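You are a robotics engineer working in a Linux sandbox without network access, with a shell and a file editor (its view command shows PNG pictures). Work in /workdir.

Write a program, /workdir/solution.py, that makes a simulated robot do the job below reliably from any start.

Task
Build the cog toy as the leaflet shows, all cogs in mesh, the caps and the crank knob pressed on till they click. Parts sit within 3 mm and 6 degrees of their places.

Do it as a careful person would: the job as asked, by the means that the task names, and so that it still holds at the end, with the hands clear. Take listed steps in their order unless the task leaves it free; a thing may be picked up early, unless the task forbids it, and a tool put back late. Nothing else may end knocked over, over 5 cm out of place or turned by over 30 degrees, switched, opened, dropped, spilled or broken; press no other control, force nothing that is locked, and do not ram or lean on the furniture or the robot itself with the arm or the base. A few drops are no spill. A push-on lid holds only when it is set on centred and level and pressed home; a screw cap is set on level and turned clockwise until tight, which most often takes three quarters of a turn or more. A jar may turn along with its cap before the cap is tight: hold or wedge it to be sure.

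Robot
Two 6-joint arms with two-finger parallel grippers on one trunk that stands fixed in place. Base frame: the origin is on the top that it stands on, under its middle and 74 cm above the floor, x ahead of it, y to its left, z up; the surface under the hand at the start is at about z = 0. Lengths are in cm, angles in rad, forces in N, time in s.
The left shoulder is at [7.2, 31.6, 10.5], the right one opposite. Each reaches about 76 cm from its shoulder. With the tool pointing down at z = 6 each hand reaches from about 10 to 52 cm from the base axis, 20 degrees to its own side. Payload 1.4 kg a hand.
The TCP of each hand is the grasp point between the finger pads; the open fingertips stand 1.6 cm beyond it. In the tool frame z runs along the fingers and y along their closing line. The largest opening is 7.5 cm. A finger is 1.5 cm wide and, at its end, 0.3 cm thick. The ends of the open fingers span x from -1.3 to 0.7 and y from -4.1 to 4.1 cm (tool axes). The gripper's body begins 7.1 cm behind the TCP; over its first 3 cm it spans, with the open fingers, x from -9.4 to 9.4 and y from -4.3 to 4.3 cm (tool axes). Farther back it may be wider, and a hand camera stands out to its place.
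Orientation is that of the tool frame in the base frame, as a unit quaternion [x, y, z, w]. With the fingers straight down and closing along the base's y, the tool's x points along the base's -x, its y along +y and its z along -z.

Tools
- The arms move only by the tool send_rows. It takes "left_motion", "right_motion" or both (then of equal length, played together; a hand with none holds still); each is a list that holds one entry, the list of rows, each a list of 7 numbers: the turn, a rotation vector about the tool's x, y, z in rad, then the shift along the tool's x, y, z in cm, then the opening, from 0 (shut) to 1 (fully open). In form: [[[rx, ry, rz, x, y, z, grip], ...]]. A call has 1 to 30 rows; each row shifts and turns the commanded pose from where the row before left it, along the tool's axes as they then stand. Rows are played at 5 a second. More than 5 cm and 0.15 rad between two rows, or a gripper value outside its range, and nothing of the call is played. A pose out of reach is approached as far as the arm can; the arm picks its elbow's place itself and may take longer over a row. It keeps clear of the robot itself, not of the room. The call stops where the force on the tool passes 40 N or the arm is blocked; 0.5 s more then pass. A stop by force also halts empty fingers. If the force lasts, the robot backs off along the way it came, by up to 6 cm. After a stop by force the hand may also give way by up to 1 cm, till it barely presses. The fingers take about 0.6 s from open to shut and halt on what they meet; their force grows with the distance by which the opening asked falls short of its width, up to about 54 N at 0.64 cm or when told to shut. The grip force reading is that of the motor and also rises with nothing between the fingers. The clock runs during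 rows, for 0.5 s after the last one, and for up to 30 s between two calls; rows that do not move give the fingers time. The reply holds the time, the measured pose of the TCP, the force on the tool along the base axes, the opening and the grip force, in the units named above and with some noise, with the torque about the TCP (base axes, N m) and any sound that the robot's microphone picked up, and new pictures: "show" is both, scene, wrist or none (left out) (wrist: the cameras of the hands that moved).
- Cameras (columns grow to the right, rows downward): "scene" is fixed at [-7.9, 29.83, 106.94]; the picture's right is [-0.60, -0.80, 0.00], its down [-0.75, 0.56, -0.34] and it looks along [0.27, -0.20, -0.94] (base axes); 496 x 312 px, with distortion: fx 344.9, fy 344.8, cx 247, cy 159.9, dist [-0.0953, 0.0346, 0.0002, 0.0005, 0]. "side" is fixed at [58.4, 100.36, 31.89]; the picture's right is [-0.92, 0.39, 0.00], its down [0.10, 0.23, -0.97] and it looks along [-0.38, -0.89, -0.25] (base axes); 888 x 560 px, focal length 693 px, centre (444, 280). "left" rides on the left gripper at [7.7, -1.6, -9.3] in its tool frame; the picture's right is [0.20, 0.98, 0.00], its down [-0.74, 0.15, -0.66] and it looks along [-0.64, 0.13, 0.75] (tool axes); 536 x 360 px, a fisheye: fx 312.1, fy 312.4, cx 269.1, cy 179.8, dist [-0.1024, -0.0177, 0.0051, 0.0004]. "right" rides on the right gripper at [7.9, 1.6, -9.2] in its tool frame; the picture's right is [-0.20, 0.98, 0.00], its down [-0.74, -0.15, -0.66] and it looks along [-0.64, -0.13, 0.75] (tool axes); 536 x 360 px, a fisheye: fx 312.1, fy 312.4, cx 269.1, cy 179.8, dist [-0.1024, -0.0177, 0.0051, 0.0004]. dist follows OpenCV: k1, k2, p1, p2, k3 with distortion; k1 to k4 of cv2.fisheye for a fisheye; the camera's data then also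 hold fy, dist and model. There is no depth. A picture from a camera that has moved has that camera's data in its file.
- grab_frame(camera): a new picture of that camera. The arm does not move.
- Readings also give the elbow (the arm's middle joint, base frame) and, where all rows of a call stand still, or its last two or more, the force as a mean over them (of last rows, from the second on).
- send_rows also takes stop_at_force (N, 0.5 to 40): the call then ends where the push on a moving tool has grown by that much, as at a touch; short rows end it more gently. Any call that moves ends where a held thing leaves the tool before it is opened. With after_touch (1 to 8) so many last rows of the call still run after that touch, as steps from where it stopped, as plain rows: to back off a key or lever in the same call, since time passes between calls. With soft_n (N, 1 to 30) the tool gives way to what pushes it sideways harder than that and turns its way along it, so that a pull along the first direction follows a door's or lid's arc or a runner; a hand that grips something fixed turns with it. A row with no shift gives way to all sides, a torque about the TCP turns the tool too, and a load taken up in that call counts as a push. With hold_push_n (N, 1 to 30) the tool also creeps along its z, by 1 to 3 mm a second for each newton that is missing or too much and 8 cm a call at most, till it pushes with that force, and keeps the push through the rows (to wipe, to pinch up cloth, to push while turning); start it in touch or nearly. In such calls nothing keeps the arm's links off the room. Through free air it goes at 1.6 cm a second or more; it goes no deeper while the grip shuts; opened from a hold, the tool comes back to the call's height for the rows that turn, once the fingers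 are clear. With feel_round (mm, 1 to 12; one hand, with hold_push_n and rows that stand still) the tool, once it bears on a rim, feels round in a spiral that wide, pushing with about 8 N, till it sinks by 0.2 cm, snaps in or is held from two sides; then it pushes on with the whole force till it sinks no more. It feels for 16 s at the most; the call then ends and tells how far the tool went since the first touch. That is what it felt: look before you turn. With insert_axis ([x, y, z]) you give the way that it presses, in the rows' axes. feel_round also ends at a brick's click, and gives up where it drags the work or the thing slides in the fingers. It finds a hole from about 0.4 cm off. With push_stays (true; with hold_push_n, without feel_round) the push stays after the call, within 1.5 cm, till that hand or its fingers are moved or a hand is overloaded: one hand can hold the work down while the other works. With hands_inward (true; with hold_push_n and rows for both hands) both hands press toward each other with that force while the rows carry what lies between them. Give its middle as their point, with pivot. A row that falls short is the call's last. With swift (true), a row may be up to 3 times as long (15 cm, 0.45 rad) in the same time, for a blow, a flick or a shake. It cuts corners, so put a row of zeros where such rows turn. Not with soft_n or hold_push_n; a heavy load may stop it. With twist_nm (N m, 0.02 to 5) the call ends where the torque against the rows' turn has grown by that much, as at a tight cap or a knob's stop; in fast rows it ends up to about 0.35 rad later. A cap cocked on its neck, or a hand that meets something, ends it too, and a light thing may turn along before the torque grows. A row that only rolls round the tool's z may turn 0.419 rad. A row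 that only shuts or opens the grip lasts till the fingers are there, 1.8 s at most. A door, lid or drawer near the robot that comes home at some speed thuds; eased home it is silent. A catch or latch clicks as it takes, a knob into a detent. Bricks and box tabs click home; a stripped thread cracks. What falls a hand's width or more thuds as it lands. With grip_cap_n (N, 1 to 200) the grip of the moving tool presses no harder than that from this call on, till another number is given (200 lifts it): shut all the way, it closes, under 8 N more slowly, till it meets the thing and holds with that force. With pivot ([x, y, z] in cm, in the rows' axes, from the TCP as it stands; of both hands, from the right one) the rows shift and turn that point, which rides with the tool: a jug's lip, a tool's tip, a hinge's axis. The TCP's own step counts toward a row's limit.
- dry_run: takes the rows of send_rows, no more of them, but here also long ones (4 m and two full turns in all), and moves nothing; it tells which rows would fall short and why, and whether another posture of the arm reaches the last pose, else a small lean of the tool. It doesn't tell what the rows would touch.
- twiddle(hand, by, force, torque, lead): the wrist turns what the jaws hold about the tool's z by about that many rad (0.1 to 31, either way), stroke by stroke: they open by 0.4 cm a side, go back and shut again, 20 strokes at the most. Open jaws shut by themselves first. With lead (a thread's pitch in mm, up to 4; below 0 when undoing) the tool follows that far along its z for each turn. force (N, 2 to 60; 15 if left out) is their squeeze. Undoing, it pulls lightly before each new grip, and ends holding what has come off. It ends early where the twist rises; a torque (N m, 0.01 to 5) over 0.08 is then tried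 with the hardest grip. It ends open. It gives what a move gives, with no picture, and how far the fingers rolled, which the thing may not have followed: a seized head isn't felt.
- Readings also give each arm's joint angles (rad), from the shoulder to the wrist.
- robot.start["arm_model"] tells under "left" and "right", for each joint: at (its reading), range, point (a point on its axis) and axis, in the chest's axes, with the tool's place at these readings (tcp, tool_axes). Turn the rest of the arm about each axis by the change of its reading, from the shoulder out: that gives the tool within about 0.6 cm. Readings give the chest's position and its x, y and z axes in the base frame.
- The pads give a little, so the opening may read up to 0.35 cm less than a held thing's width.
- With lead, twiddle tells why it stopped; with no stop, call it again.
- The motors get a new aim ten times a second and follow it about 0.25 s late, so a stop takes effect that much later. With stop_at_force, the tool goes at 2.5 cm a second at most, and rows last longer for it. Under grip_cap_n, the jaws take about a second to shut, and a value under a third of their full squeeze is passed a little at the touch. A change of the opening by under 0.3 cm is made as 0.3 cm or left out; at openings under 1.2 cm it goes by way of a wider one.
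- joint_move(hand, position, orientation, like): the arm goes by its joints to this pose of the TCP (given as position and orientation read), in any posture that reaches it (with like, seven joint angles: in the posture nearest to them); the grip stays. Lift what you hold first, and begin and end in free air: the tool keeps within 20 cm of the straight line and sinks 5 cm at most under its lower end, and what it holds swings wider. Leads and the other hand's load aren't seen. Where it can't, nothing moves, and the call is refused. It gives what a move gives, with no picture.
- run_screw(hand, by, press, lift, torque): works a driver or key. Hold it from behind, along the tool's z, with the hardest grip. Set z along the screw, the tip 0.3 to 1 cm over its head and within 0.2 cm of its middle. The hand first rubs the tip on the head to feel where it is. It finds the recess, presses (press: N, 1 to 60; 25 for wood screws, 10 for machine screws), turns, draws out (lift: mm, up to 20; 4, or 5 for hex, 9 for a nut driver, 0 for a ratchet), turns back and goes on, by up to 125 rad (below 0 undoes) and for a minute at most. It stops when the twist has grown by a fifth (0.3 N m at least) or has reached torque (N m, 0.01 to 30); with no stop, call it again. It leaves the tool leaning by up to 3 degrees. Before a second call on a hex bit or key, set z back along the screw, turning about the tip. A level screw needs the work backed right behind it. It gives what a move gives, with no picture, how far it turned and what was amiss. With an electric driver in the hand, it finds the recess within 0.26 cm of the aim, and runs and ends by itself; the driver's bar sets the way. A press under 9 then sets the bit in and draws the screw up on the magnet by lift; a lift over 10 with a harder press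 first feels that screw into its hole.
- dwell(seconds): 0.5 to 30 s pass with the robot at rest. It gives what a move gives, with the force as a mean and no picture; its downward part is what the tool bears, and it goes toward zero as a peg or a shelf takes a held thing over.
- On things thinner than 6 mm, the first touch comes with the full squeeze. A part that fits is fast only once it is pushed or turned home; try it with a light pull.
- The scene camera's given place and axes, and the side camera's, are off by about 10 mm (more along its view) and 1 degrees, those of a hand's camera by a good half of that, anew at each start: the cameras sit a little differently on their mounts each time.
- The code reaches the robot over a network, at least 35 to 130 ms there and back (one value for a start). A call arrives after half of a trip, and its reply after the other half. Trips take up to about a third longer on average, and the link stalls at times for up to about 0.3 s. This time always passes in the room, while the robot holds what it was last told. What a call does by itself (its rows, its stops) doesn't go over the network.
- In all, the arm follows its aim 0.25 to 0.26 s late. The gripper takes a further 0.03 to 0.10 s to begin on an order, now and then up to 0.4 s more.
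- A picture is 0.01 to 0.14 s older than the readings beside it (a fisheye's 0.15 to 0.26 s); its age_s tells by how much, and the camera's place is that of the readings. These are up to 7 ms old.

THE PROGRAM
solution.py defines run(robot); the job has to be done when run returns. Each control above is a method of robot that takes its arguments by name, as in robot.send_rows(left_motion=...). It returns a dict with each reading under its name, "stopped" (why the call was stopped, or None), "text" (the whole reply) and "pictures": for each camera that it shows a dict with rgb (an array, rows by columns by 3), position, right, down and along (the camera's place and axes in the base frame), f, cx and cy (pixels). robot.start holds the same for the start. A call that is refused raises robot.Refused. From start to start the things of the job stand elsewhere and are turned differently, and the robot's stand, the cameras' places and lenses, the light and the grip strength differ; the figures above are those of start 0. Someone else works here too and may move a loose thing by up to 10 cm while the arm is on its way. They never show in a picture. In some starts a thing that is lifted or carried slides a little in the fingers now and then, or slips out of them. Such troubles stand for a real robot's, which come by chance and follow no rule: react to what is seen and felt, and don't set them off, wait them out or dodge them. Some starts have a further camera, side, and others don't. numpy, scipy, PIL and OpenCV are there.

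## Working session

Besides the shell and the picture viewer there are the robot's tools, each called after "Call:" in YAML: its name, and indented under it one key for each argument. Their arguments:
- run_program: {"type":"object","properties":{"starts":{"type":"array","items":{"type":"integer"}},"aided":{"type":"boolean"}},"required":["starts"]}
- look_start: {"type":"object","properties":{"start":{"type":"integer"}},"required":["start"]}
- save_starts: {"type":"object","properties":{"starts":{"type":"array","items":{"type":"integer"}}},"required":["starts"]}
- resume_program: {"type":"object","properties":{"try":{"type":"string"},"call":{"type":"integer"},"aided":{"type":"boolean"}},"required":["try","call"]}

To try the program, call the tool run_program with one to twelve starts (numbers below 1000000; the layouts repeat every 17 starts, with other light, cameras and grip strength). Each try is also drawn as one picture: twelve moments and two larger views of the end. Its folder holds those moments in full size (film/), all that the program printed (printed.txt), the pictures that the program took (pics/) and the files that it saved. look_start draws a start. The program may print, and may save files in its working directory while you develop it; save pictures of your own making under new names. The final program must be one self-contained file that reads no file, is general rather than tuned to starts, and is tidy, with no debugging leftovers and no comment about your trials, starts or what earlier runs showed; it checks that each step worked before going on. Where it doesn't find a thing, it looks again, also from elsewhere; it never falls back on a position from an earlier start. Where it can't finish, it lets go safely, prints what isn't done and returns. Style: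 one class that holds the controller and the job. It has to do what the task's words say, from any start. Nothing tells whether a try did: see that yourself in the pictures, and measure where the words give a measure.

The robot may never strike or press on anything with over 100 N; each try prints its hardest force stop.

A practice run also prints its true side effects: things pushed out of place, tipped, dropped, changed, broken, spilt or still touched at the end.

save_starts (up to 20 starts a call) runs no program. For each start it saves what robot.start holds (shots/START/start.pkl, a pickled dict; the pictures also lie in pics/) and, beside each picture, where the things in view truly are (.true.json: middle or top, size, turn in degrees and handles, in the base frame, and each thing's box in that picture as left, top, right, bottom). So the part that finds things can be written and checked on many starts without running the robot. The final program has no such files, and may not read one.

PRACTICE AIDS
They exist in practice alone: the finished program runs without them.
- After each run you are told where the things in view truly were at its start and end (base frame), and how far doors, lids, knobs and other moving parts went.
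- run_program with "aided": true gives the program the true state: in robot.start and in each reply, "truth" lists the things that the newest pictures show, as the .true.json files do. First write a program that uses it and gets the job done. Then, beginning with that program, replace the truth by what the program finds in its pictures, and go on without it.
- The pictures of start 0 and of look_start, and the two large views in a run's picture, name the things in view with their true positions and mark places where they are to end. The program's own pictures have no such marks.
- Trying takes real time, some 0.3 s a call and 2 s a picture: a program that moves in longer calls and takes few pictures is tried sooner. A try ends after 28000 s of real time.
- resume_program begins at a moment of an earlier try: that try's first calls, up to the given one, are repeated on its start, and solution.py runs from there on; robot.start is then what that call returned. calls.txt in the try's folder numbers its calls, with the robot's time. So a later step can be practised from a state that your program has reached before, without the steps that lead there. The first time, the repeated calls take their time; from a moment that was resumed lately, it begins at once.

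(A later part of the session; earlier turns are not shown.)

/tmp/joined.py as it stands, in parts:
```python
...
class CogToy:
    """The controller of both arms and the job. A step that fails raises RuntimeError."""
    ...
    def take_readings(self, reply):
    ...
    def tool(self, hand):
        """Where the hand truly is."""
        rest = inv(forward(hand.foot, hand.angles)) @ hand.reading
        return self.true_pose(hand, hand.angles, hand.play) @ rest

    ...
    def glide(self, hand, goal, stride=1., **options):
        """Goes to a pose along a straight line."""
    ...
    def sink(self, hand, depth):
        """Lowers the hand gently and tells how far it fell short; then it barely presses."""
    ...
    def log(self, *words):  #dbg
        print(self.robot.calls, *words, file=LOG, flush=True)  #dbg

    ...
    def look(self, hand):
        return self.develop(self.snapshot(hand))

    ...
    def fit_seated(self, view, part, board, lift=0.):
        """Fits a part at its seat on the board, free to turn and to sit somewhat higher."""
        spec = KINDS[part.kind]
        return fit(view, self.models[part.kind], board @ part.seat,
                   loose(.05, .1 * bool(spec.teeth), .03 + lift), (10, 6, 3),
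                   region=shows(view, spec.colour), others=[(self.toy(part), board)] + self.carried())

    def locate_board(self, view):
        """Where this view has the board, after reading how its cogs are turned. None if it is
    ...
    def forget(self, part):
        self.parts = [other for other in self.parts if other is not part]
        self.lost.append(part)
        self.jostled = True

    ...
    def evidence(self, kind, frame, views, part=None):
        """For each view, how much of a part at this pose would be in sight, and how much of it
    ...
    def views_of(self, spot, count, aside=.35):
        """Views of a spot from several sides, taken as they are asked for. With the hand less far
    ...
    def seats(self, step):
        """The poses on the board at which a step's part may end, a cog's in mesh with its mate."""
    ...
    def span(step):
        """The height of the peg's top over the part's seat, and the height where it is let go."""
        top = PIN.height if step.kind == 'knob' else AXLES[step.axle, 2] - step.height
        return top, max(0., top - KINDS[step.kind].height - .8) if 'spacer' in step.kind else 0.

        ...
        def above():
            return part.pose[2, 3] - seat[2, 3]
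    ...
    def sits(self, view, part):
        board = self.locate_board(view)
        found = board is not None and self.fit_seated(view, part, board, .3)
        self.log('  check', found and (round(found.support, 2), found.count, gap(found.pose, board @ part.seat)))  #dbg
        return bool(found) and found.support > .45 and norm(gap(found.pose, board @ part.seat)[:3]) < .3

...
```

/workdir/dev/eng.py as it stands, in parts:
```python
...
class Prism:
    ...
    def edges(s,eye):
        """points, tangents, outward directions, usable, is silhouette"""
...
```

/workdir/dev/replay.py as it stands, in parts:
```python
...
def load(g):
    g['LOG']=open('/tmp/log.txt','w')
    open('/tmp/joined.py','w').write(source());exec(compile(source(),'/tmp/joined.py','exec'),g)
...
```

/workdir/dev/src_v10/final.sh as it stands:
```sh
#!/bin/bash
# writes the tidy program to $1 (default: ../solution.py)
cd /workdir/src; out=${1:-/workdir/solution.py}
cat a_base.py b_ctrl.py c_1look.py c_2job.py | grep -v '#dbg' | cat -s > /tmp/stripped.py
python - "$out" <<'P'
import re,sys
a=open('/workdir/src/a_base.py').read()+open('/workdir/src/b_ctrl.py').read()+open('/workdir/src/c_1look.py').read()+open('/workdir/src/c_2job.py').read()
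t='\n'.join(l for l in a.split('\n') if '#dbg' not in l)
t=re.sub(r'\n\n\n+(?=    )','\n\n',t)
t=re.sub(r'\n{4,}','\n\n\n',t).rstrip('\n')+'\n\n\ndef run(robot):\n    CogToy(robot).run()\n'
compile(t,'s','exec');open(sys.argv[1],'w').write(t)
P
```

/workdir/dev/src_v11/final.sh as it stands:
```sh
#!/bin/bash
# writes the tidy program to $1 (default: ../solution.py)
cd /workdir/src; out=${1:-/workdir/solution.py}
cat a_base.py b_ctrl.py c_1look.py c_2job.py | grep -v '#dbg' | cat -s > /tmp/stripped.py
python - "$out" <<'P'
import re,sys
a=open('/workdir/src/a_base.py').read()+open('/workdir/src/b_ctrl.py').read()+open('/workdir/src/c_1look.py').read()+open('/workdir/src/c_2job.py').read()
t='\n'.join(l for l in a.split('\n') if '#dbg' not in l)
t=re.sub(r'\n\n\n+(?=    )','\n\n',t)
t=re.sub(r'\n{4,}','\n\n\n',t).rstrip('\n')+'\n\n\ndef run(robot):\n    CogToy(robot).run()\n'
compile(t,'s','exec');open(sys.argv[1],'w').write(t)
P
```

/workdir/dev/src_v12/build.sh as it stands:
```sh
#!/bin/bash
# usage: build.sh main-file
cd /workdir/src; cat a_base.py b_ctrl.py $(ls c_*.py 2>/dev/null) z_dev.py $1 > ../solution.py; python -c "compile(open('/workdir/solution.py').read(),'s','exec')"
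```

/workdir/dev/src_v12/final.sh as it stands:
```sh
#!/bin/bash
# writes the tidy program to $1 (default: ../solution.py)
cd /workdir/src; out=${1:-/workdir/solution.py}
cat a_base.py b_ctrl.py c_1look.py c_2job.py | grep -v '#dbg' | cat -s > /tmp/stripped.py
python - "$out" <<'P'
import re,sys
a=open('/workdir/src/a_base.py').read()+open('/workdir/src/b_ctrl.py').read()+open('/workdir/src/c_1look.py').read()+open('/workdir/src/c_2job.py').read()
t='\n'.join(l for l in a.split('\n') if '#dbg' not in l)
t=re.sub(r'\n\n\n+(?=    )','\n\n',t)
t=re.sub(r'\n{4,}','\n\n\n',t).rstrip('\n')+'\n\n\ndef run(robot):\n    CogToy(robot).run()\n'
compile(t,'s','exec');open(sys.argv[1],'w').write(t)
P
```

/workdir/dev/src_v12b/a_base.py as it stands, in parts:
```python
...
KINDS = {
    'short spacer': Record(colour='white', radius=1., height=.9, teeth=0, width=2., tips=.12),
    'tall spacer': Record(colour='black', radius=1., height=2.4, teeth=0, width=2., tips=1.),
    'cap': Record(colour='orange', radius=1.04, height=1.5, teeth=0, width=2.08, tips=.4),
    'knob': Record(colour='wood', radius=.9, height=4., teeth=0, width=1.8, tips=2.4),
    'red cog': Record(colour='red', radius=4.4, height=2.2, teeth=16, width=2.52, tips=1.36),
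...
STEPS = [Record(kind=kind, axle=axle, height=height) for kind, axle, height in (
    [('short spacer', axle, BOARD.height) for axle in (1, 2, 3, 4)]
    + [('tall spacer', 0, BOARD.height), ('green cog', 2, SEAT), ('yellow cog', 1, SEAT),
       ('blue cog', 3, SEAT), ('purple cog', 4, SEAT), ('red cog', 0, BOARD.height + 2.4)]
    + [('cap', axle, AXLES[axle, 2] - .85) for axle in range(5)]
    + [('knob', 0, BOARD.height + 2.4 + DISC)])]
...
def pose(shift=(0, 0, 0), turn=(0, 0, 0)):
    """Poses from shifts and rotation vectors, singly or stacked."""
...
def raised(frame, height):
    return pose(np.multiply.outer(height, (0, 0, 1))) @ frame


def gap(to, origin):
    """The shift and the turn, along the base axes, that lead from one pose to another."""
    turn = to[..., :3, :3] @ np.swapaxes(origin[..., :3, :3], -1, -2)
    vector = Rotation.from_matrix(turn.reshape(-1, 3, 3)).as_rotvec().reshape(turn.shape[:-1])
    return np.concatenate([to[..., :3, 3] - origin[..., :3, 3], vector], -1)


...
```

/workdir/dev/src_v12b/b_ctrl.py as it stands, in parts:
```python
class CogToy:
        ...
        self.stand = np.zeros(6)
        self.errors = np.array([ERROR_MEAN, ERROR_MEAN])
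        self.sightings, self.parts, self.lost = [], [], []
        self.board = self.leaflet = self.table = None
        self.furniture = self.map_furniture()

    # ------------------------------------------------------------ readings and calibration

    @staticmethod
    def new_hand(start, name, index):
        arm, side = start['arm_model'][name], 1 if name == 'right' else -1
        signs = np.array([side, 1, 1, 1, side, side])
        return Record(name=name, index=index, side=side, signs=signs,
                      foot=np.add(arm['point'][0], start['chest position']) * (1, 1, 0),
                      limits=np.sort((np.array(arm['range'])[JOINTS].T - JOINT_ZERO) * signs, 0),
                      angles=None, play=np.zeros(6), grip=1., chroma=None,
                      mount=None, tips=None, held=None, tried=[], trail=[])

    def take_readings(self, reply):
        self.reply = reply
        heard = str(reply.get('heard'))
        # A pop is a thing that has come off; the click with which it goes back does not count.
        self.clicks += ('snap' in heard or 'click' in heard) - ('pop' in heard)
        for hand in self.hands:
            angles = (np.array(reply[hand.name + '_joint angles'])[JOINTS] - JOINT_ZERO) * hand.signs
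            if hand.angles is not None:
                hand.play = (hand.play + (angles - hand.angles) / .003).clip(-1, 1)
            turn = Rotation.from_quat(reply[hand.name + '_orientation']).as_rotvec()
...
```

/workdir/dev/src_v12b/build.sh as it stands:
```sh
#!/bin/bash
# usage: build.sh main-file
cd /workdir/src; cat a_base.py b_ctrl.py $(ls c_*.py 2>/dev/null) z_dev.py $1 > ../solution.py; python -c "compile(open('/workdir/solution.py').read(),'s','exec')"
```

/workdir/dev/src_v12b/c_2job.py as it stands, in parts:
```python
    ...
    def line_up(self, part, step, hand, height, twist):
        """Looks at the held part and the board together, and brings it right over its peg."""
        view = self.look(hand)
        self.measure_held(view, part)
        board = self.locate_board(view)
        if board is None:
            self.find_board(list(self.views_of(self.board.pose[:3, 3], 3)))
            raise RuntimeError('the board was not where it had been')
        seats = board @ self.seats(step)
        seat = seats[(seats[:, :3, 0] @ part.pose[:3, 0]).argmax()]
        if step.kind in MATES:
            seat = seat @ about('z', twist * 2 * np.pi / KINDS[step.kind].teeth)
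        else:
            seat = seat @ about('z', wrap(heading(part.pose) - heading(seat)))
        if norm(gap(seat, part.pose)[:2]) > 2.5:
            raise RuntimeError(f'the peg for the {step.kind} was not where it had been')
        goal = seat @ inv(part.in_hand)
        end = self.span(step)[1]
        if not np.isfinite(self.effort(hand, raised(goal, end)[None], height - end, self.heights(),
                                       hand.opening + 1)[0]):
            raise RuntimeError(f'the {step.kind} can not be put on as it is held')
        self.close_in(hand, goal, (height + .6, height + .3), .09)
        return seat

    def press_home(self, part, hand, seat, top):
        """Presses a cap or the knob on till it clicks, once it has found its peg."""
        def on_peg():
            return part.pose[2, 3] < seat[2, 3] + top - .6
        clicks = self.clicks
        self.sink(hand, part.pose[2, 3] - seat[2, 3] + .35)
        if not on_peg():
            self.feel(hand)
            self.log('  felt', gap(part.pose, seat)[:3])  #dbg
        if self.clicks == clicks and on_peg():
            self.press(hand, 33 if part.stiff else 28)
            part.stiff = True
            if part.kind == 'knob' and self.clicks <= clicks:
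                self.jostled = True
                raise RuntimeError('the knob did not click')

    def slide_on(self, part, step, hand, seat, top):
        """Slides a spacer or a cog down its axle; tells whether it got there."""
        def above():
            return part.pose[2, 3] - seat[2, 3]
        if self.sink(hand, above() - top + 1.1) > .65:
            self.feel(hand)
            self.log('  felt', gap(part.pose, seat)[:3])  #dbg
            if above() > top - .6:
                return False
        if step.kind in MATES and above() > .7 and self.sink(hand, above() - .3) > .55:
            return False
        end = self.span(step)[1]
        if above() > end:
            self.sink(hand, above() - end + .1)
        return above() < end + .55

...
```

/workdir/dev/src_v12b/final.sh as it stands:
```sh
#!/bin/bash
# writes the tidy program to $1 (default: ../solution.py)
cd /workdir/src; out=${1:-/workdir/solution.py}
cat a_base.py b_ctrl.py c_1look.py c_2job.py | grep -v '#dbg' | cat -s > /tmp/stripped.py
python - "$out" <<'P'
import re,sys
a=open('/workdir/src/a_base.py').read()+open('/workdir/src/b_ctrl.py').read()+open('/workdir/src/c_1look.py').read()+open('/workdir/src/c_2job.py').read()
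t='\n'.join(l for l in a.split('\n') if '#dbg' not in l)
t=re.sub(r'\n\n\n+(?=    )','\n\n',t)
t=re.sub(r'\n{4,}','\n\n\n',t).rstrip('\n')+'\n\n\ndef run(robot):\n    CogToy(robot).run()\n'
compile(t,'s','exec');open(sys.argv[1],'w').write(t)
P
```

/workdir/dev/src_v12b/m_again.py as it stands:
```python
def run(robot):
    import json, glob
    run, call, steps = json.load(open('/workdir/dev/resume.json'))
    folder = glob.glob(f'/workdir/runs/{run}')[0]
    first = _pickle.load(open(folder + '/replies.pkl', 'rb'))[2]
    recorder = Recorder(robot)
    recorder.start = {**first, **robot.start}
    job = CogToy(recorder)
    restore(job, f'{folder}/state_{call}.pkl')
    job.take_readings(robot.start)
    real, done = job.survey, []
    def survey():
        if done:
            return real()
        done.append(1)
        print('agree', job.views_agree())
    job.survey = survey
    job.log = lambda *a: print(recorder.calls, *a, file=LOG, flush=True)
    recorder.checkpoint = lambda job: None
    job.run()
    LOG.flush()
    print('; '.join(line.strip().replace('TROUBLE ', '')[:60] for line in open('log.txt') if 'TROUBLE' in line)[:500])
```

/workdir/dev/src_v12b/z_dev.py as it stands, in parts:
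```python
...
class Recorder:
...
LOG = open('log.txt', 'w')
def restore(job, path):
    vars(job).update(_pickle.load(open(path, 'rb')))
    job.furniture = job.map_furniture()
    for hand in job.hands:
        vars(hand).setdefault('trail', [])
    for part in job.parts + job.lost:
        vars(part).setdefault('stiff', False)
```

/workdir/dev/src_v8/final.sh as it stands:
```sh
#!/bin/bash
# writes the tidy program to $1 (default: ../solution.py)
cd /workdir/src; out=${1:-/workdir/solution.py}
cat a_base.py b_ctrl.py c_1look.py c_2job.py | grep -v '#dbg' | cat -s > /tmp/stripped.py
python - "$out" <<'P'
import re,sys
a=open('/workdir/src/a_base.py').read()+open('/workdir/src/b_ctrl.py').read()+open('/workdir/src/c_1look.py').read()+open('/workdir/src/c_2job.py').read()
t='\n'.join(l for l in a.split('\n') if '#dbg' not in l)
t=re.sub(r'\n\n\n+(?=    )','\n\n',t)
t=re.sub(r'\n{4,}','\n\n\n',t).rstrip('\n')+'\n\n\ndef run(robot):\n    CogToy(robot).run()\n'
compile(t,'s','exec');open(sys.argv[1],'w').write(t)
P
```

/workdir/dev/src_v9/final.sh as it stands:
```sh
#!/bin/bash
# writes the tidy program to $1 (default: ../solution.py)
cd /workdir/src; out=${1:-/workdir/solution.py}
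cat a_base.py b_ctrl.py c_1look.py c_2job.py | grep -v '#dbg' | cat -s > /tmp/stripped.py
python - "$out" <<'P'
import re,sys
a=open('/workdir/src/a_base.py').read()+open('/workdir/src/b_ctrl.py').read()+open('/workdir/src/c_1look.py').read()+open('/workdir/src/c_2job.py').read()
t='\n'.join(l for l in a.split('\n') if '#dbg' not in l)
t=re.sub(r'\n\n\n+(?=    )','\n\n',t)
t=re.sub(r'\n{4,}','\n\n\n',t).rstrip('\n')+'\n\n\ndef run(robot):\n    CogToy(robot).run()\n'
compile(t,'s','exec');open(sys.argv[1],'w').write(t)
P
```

```bash
cd /workdir; python - <<'E'
import sys;sys.path.insert(0,'/workdir/dev');from ed import *
sub(J,'''    def press_home(self, part, hand, seat, top):
        """Presses a cap or the knob on till it clicks, once it has found its peg."""
        def on_peg():
            return part.pose[2, 3] < seat[2, 3] + top - .6
        clicks = self.clicks
        self.sink(hand, part.pose[2, 3] - seat[2, 3] + .35)
        if not on_peg():
''','''    @staticmethod
    def on_peg(part, seat, top):
        """Whether a held part has got down over the top of its peg, and not beside it."""
        offset = gap(part.pose, seat)
        return offset[2] < top - .6 and norm(offset[:2]) < .9

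    def press_home(self, part, hand, seat, top):
        """Presses a cap or the knob on till it clicks, once it has found its peg."""
        clicks = self.clicks
        self.sink(hand, part.pose[2, 3] - seat[2, 3] + .35)
        if not self.on_peg(part, seat, top):
''')
sub(J,'''        if self.clicks == clicks and on_peg():''','''        if self.clicks == clicks and self.on_peg(part, seat, top):''')
sub(J,'''            if above() > top - .6:
''','''            if not self.on_peg(part, seat, top):
''')
sub(J,'''        board = self.locate_board(view)
        found = board is not None and self.fit_seated(view, part, board, .3)
        self.log('  check', found and (round(found.support, 2), found.count, gap(found.pose, board @ part.seat)))  #dbg
        return bool(found) and found.support > .45 and norm(gap(found.pose, board @ part.seat)[:3]) < .3
''','''        """Whether a view shows a part at its seat, both by its colour and by its edges."""
        board = self.locate_board(view)
        found = board is not None and self.fit_seated(view, part, board, .3)
        if not found:
            return False
        seat, least = board @ part.seat, .58 if KINDS[part.kind].teeth else .45
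        (seen,), (shown,) = self.evidence(part.kind, seat, [view], part)
        self.log('  check', round(found.support, 2), found.count, gap(found.pose, seat)[:3], seen, shown)  #dbg
        return shown > seen / 2 + .1 and found.support > least and norm(gap(found.pose, seat)[:3]) < .3
''')
E
grep -n "^def gap" -A8 src/a_base.py; cd dev; sed -i 's/\[v\]).T/[v],part).T/' t_sit.py; python t_sit.py; cd ..
cat > src/m_beside.py <<'E'


def run(robot):
    folder = '/workdir/runs/048_start7004'
    first = _pickle.load(open(folder + '/replies.pkl', 'rb'))[2]
    recorder = Recorder(robot)
    recorder.start = {**first, **robot.start}
    job = CogToy(recorder)
    restore(job, f'{folder}/state_111.pkl')
    job.take_readings(robot.start)
    hand, step = job.hands[1], STEPS[3]
    part, seat, top = hand.held, job.board.pose @ job.seats(step)[0], job.span(step)[0]
    if hand.opening < 2.3:
        print('on peg', job.on_peg(part, seat, top), gap(part.pose, seat)[:3])
        job.glide(hand, raised(job.tool(hand), seat[2, 3] + top + 1.6 - part.pose[2, 3]))
    else:
        hand.held, hand.grip, part.seat = None, hand.opening / 7.5, job.seats(step)[0]
        results = [job.sits(job.look(hand), part)] + [job.sits(v, part) for v in job.views_of(seat[:3, 3], 3)]
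        print('sits', results)
        part.pose, part.seat = job.board.pose @ part.seat, None
        job.forget(part)
    del STEPS[4:]
    CogToy.get_bearings = lambda self: None
    job.run()
    LOG.flush()
    print('; '.join(line.strip().replace('TROUBLE ', '')[:60] for line in open('log.txt') if 'TROUBLE' in line)[:500])
E
src/build.sh m_beside.py
```

```text
146:def gap(to, origin):
147-    """The shift and the turn, along the base axes, that lead from one pose to another."""
148-    turn = to[..., :3, :3] @ np.swapaxes(origin[..., :3, :3], -1, -2)
149-    vector = Rotation.from_matrix(turn.reshape(-1, 3, 3)).as_rotvec().reshape(turn.shape[:-1])
150-    return np.concatenate([to[..., :3, 3] - origin[..., :3, 3], vector], -1)
151-
152-
153-def moved(frame, step):
154-    """The pose after such a shift and turn."""
  board 0.71 509 [ 0.07 -0.1  -0.   -0.   -0.   -0.  ] [0.01 0.02 0.02]
  check 0.51 61 [0.02 0.01 0.54] 0.75 0.0
143_right False
evidence [[0.75 0.  ]]
  board 0.79 543 [-0.03 -0.1  -0.   -0.    0.   -0.  ] [0.02 0.01 0.02]
  check 0.45 61 [0.02 0.02 0.55] 0.75 0.0
149_left False
evidence [[0.75 0.  ]]
  board 0.75 443 [ 0.01 -0.08 -0.1  -0.   -0.   -0.  ] [0.02 0.01 0.03]
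  check 0.46 62 [-0.03 -0.   -0.05] 0.75 0.125
151_left False
evidence [[0.75 0.12]]
```

Call:
resume_program:
  try: "046_start7004"
  call: 116
  aided: true

```text
start 7004: the program ran to its end; ended at 191 s after 15 calls; force stops 0; side effects: none; picture: runs/050_start7004/film.png
truly, at the start (base frame, cm): cog board middle [30.8, 21.1, 3.7], turned -82.0 degrees; red cog middle [16.3, -11.4, 1.1], turned 36.0 degrees; tall spacer middle [19.4, 59.5, 1.2], turned 150.0 degrees; yellow cog middle [13.2, 9.7, 1.4], turned 172.0 degrees; short spacer middle [49.7, 50.8, 0.5], turned -96.0 degrees; green cog middle [41.3, -0.9, 1.1], turned 9.0 degrees; short spacer middle [16.8, 18.0, 0.5], turned 142.0 degrees; blue cog middle [28.6, 45.5, 1.1], turned -111.0 degrees; short spacer middle [4.2, 8.7, 0.5], turned 146.0 degrees; purple cog middle [20.7, -23.9, 1.1], turned 122.0 degrees; short spacer middle [31.1, -30.2, 0.5], turned 15.0 degrees; axle cap middle [35.7, 58.7, 0.8], turned 93.0 degrees; axle cap middle [47.1, 38.9, 0.8], turned -16.0 degrees; axle cap middle [39.9, 46.3, 0.8], turned 10.0 degrees; axle cap middle [53.4, -18.2, 0.8], turned 172.0 degrees; axle cap middle [28.0, -14.8, 0.8], turned 52.0 degrees
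truly, at the end (base frame, cm): cog board middle [30.8, 21.1, 3.7], turned -82.0 degrees; red cog middle [16.3, -11.4, 1.1], turned 36.0 degrees; tall spacer middle [19.4, 59.5, 1.2], turned 150.0 degrees; yellow cog middle [13.2, 9.7, 1.4], turned 172.0 degrees; short spacer middle [31.2, 16.0, 2.5], turned 179.0 degrees; green cog middle [41.3, -0.9, 1.1], turned 9.0 degrees; short spacer middle [28.6, 24.1, 2.5], turned 148.0 degrees; blue cog middle [28.6, 45.5, 1.1], turned -111.0 degrees; short spacer middle [33.8, 20.9, 2.5], turned 137.0 degrees; purple cog middle [20.7, -23.9, 1.1], turned 122.0 degrees; short spacer middle [34.8, 11.7, 2.5], turned 67.0 degrees; axle cap middle [35.7, 58.7, 0.8], turned 93.0 degrees; axle cap middle [47.1, 38.9, 0.8], turned -16.0 degrees; axle cap middle [39.9, 46.3, 0.8], turned 10.0 degrees; axle cap middle [53.4, -18.2, 0.8], turned 172.0 degrees; axle cap middle [28.0, -14.8, 0.8], turned 52.0 degrees
on peg False [1.6  0.67 2.5 ]
The cog toy is built.
```

Call:
resume_program:
  try: "046_start7004"
  call: 119
  aided: true

```text
start 7004: the program ran to its end; ended at 235 s after 34 calls; force stops 0; side effects: none; picture: runs/051_start7004/film.png
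truly, at the start (base frame, cm): cog board middle [30.8, 21.1, 3.7], turned -82.0 degrees; red cog middle [16.3, -11.4, 1.1], turned 36.0 degrees; tall spacer middle [19.4, 59.5, 1.2], turned 150.0 degrees; yellow cog middle [13.2, 9.7, 1.4], turned 172.0 degrees; short spacer middle [49.7, 50.8, 0.5], turned -96.0 degrees; green cog middle [41.3, -0.9, 1.1], turned 9.0 degrees; short spacer middle [16.8, 18.0, 0.5], turned 142.0 degrees; blue cog middle [28.6, 45.5, 1.1], turned -111.0 degrees; short spacer middle [4.2, 8.7, 0.5], turned 146.0 degrees; purple cog middle [20.7, -23.9, 1.1], turned 122.0 degrees; short spacer middle [31.1, -30.2, 0.5], turned 15.0 degrees; axle cap middle [35.7, 58.7, 0.8], turned 93.0 degrees; axle cap middle [47.1, 38.9, 0.8], turned -16.0 degrees; axle cap middle [39.9, 46.3, 0.8], turned 10.0 degrees; axle cap middle [53.4, -18.2, 0.8], turned 172.0 degrees; axle cap middle [28.0, -14.8, 0.8], turned 52.0 degrees
truly, at the end (base frame, cm): cog board middle [30.8, 21.1, 3.7], turned -83.0 degrees; red cog middle [16.3, -11.4, 1.1], turned 36.0 degrees; tall spacer middle [19.4, 59.5, 1.2], turned 150.0 degrees; yellow cog middle [13.2, 9.7, 1.4], turned 172.0 degrees; short spacer middle [31.2, 16.0, 2.5], turned 179.0 degrees; green cog middle [41.3, -0.9, 1.1], turned 9.0 degrees; short spacer middle [28.6, 24.1, 2.5], turned 148.0 degrees; blue cog middle [28.6, 45.5, 1.1], turned -111.0 degrees; short spacer middle [33.8, 20.9, 2.5], turned 137.0 degrees; purple cog middle [20.7, -23.9, 1.1], turned 122.0 degrees; short spacer middle [34.8, 11.6, 2.5], turned 43.0 degrees; axle cap middle [35.7, 58.7, 0.8], turned 93.0 degrees; axle cap middle [47.1, 38.9, 0.8], turned -16.0 degrees; axle cap middle [39.9, 46.3, 0.8],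 turned 10.0 degrees; axle cap middle [53.4, -18.2, 0.8], turned 172.0 degrees; axle cap middle [28.0, -14.8, 0.8], turned 52.0 degrees
sits [np.False_, np.False_, np.False_, np.False_]
The cog toy is built.
```

```bash
cd /workdir; cp -r src dev/src_v13; src/final.sh; awk 'length>110' solution.py | wc -l; grep -c "dbg\|self\.log\|pickle\|open(" solution.py; cp solution.py dev/final_v13.py; diff dev/final_v12.py solution.py
```

```text
0
0
1258c1258
<     def evidence(self, kind, frame, views):
---
>     def evidence(self, kind, frame, views, part=None):
1261c1261
<         spec, things = KINDS[kind], [(self.toy(), self.board.pose)] + self.carried()
---
>         spec, things = KINDS[kind], [(self.toy(part), self.board.pose)] + self.carried()
1913a1914,1919
>     @staticmethod
>     def on_peg(part, seat, top):
>         """Whether a held part has got down over the top of its peg, and not beside it."""
>         offset = gap(part.pose, seat)
>         return offset[2] < top - .6 and norm(offset[:2]) < .9
> 
1916,1917d1921
<         def on_peg():
<             return part.pose[2, 3] < seat[2, 3] + top - .6
1920c1924
<         if not on_peg():
---
>         if not self.on_peg(part, seat, top):
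1922c1926
<         if self.clicks == clicks and on_peg():
---
>         if self.clicks == clicks and self.on_peg(part, seat, top):
1935c1939
<             if above() > top - .6:
---
>             if not self.on_peg(part, seat, top):
1987a1992
>         """Whether a view shows a part at its seat, both by its colour and by its edges."""
1990c1995,1999
<         return bool(found) and found.support > .45 and norm(gap(found.pose, board @ part.seat)[:3]) < .3
---
>         if not found:
>             return False
>         seat, least = board @ part.seat, .58 if KINDS[part.kind].teeth else .45
>         (seen,), (shown,) = self.evidence(part.kind, seat, [view], part)
>         return shown > seen / 2 + .1 and found.support > least and norm(gap(found.pose, seat)[:3]) < .3
```

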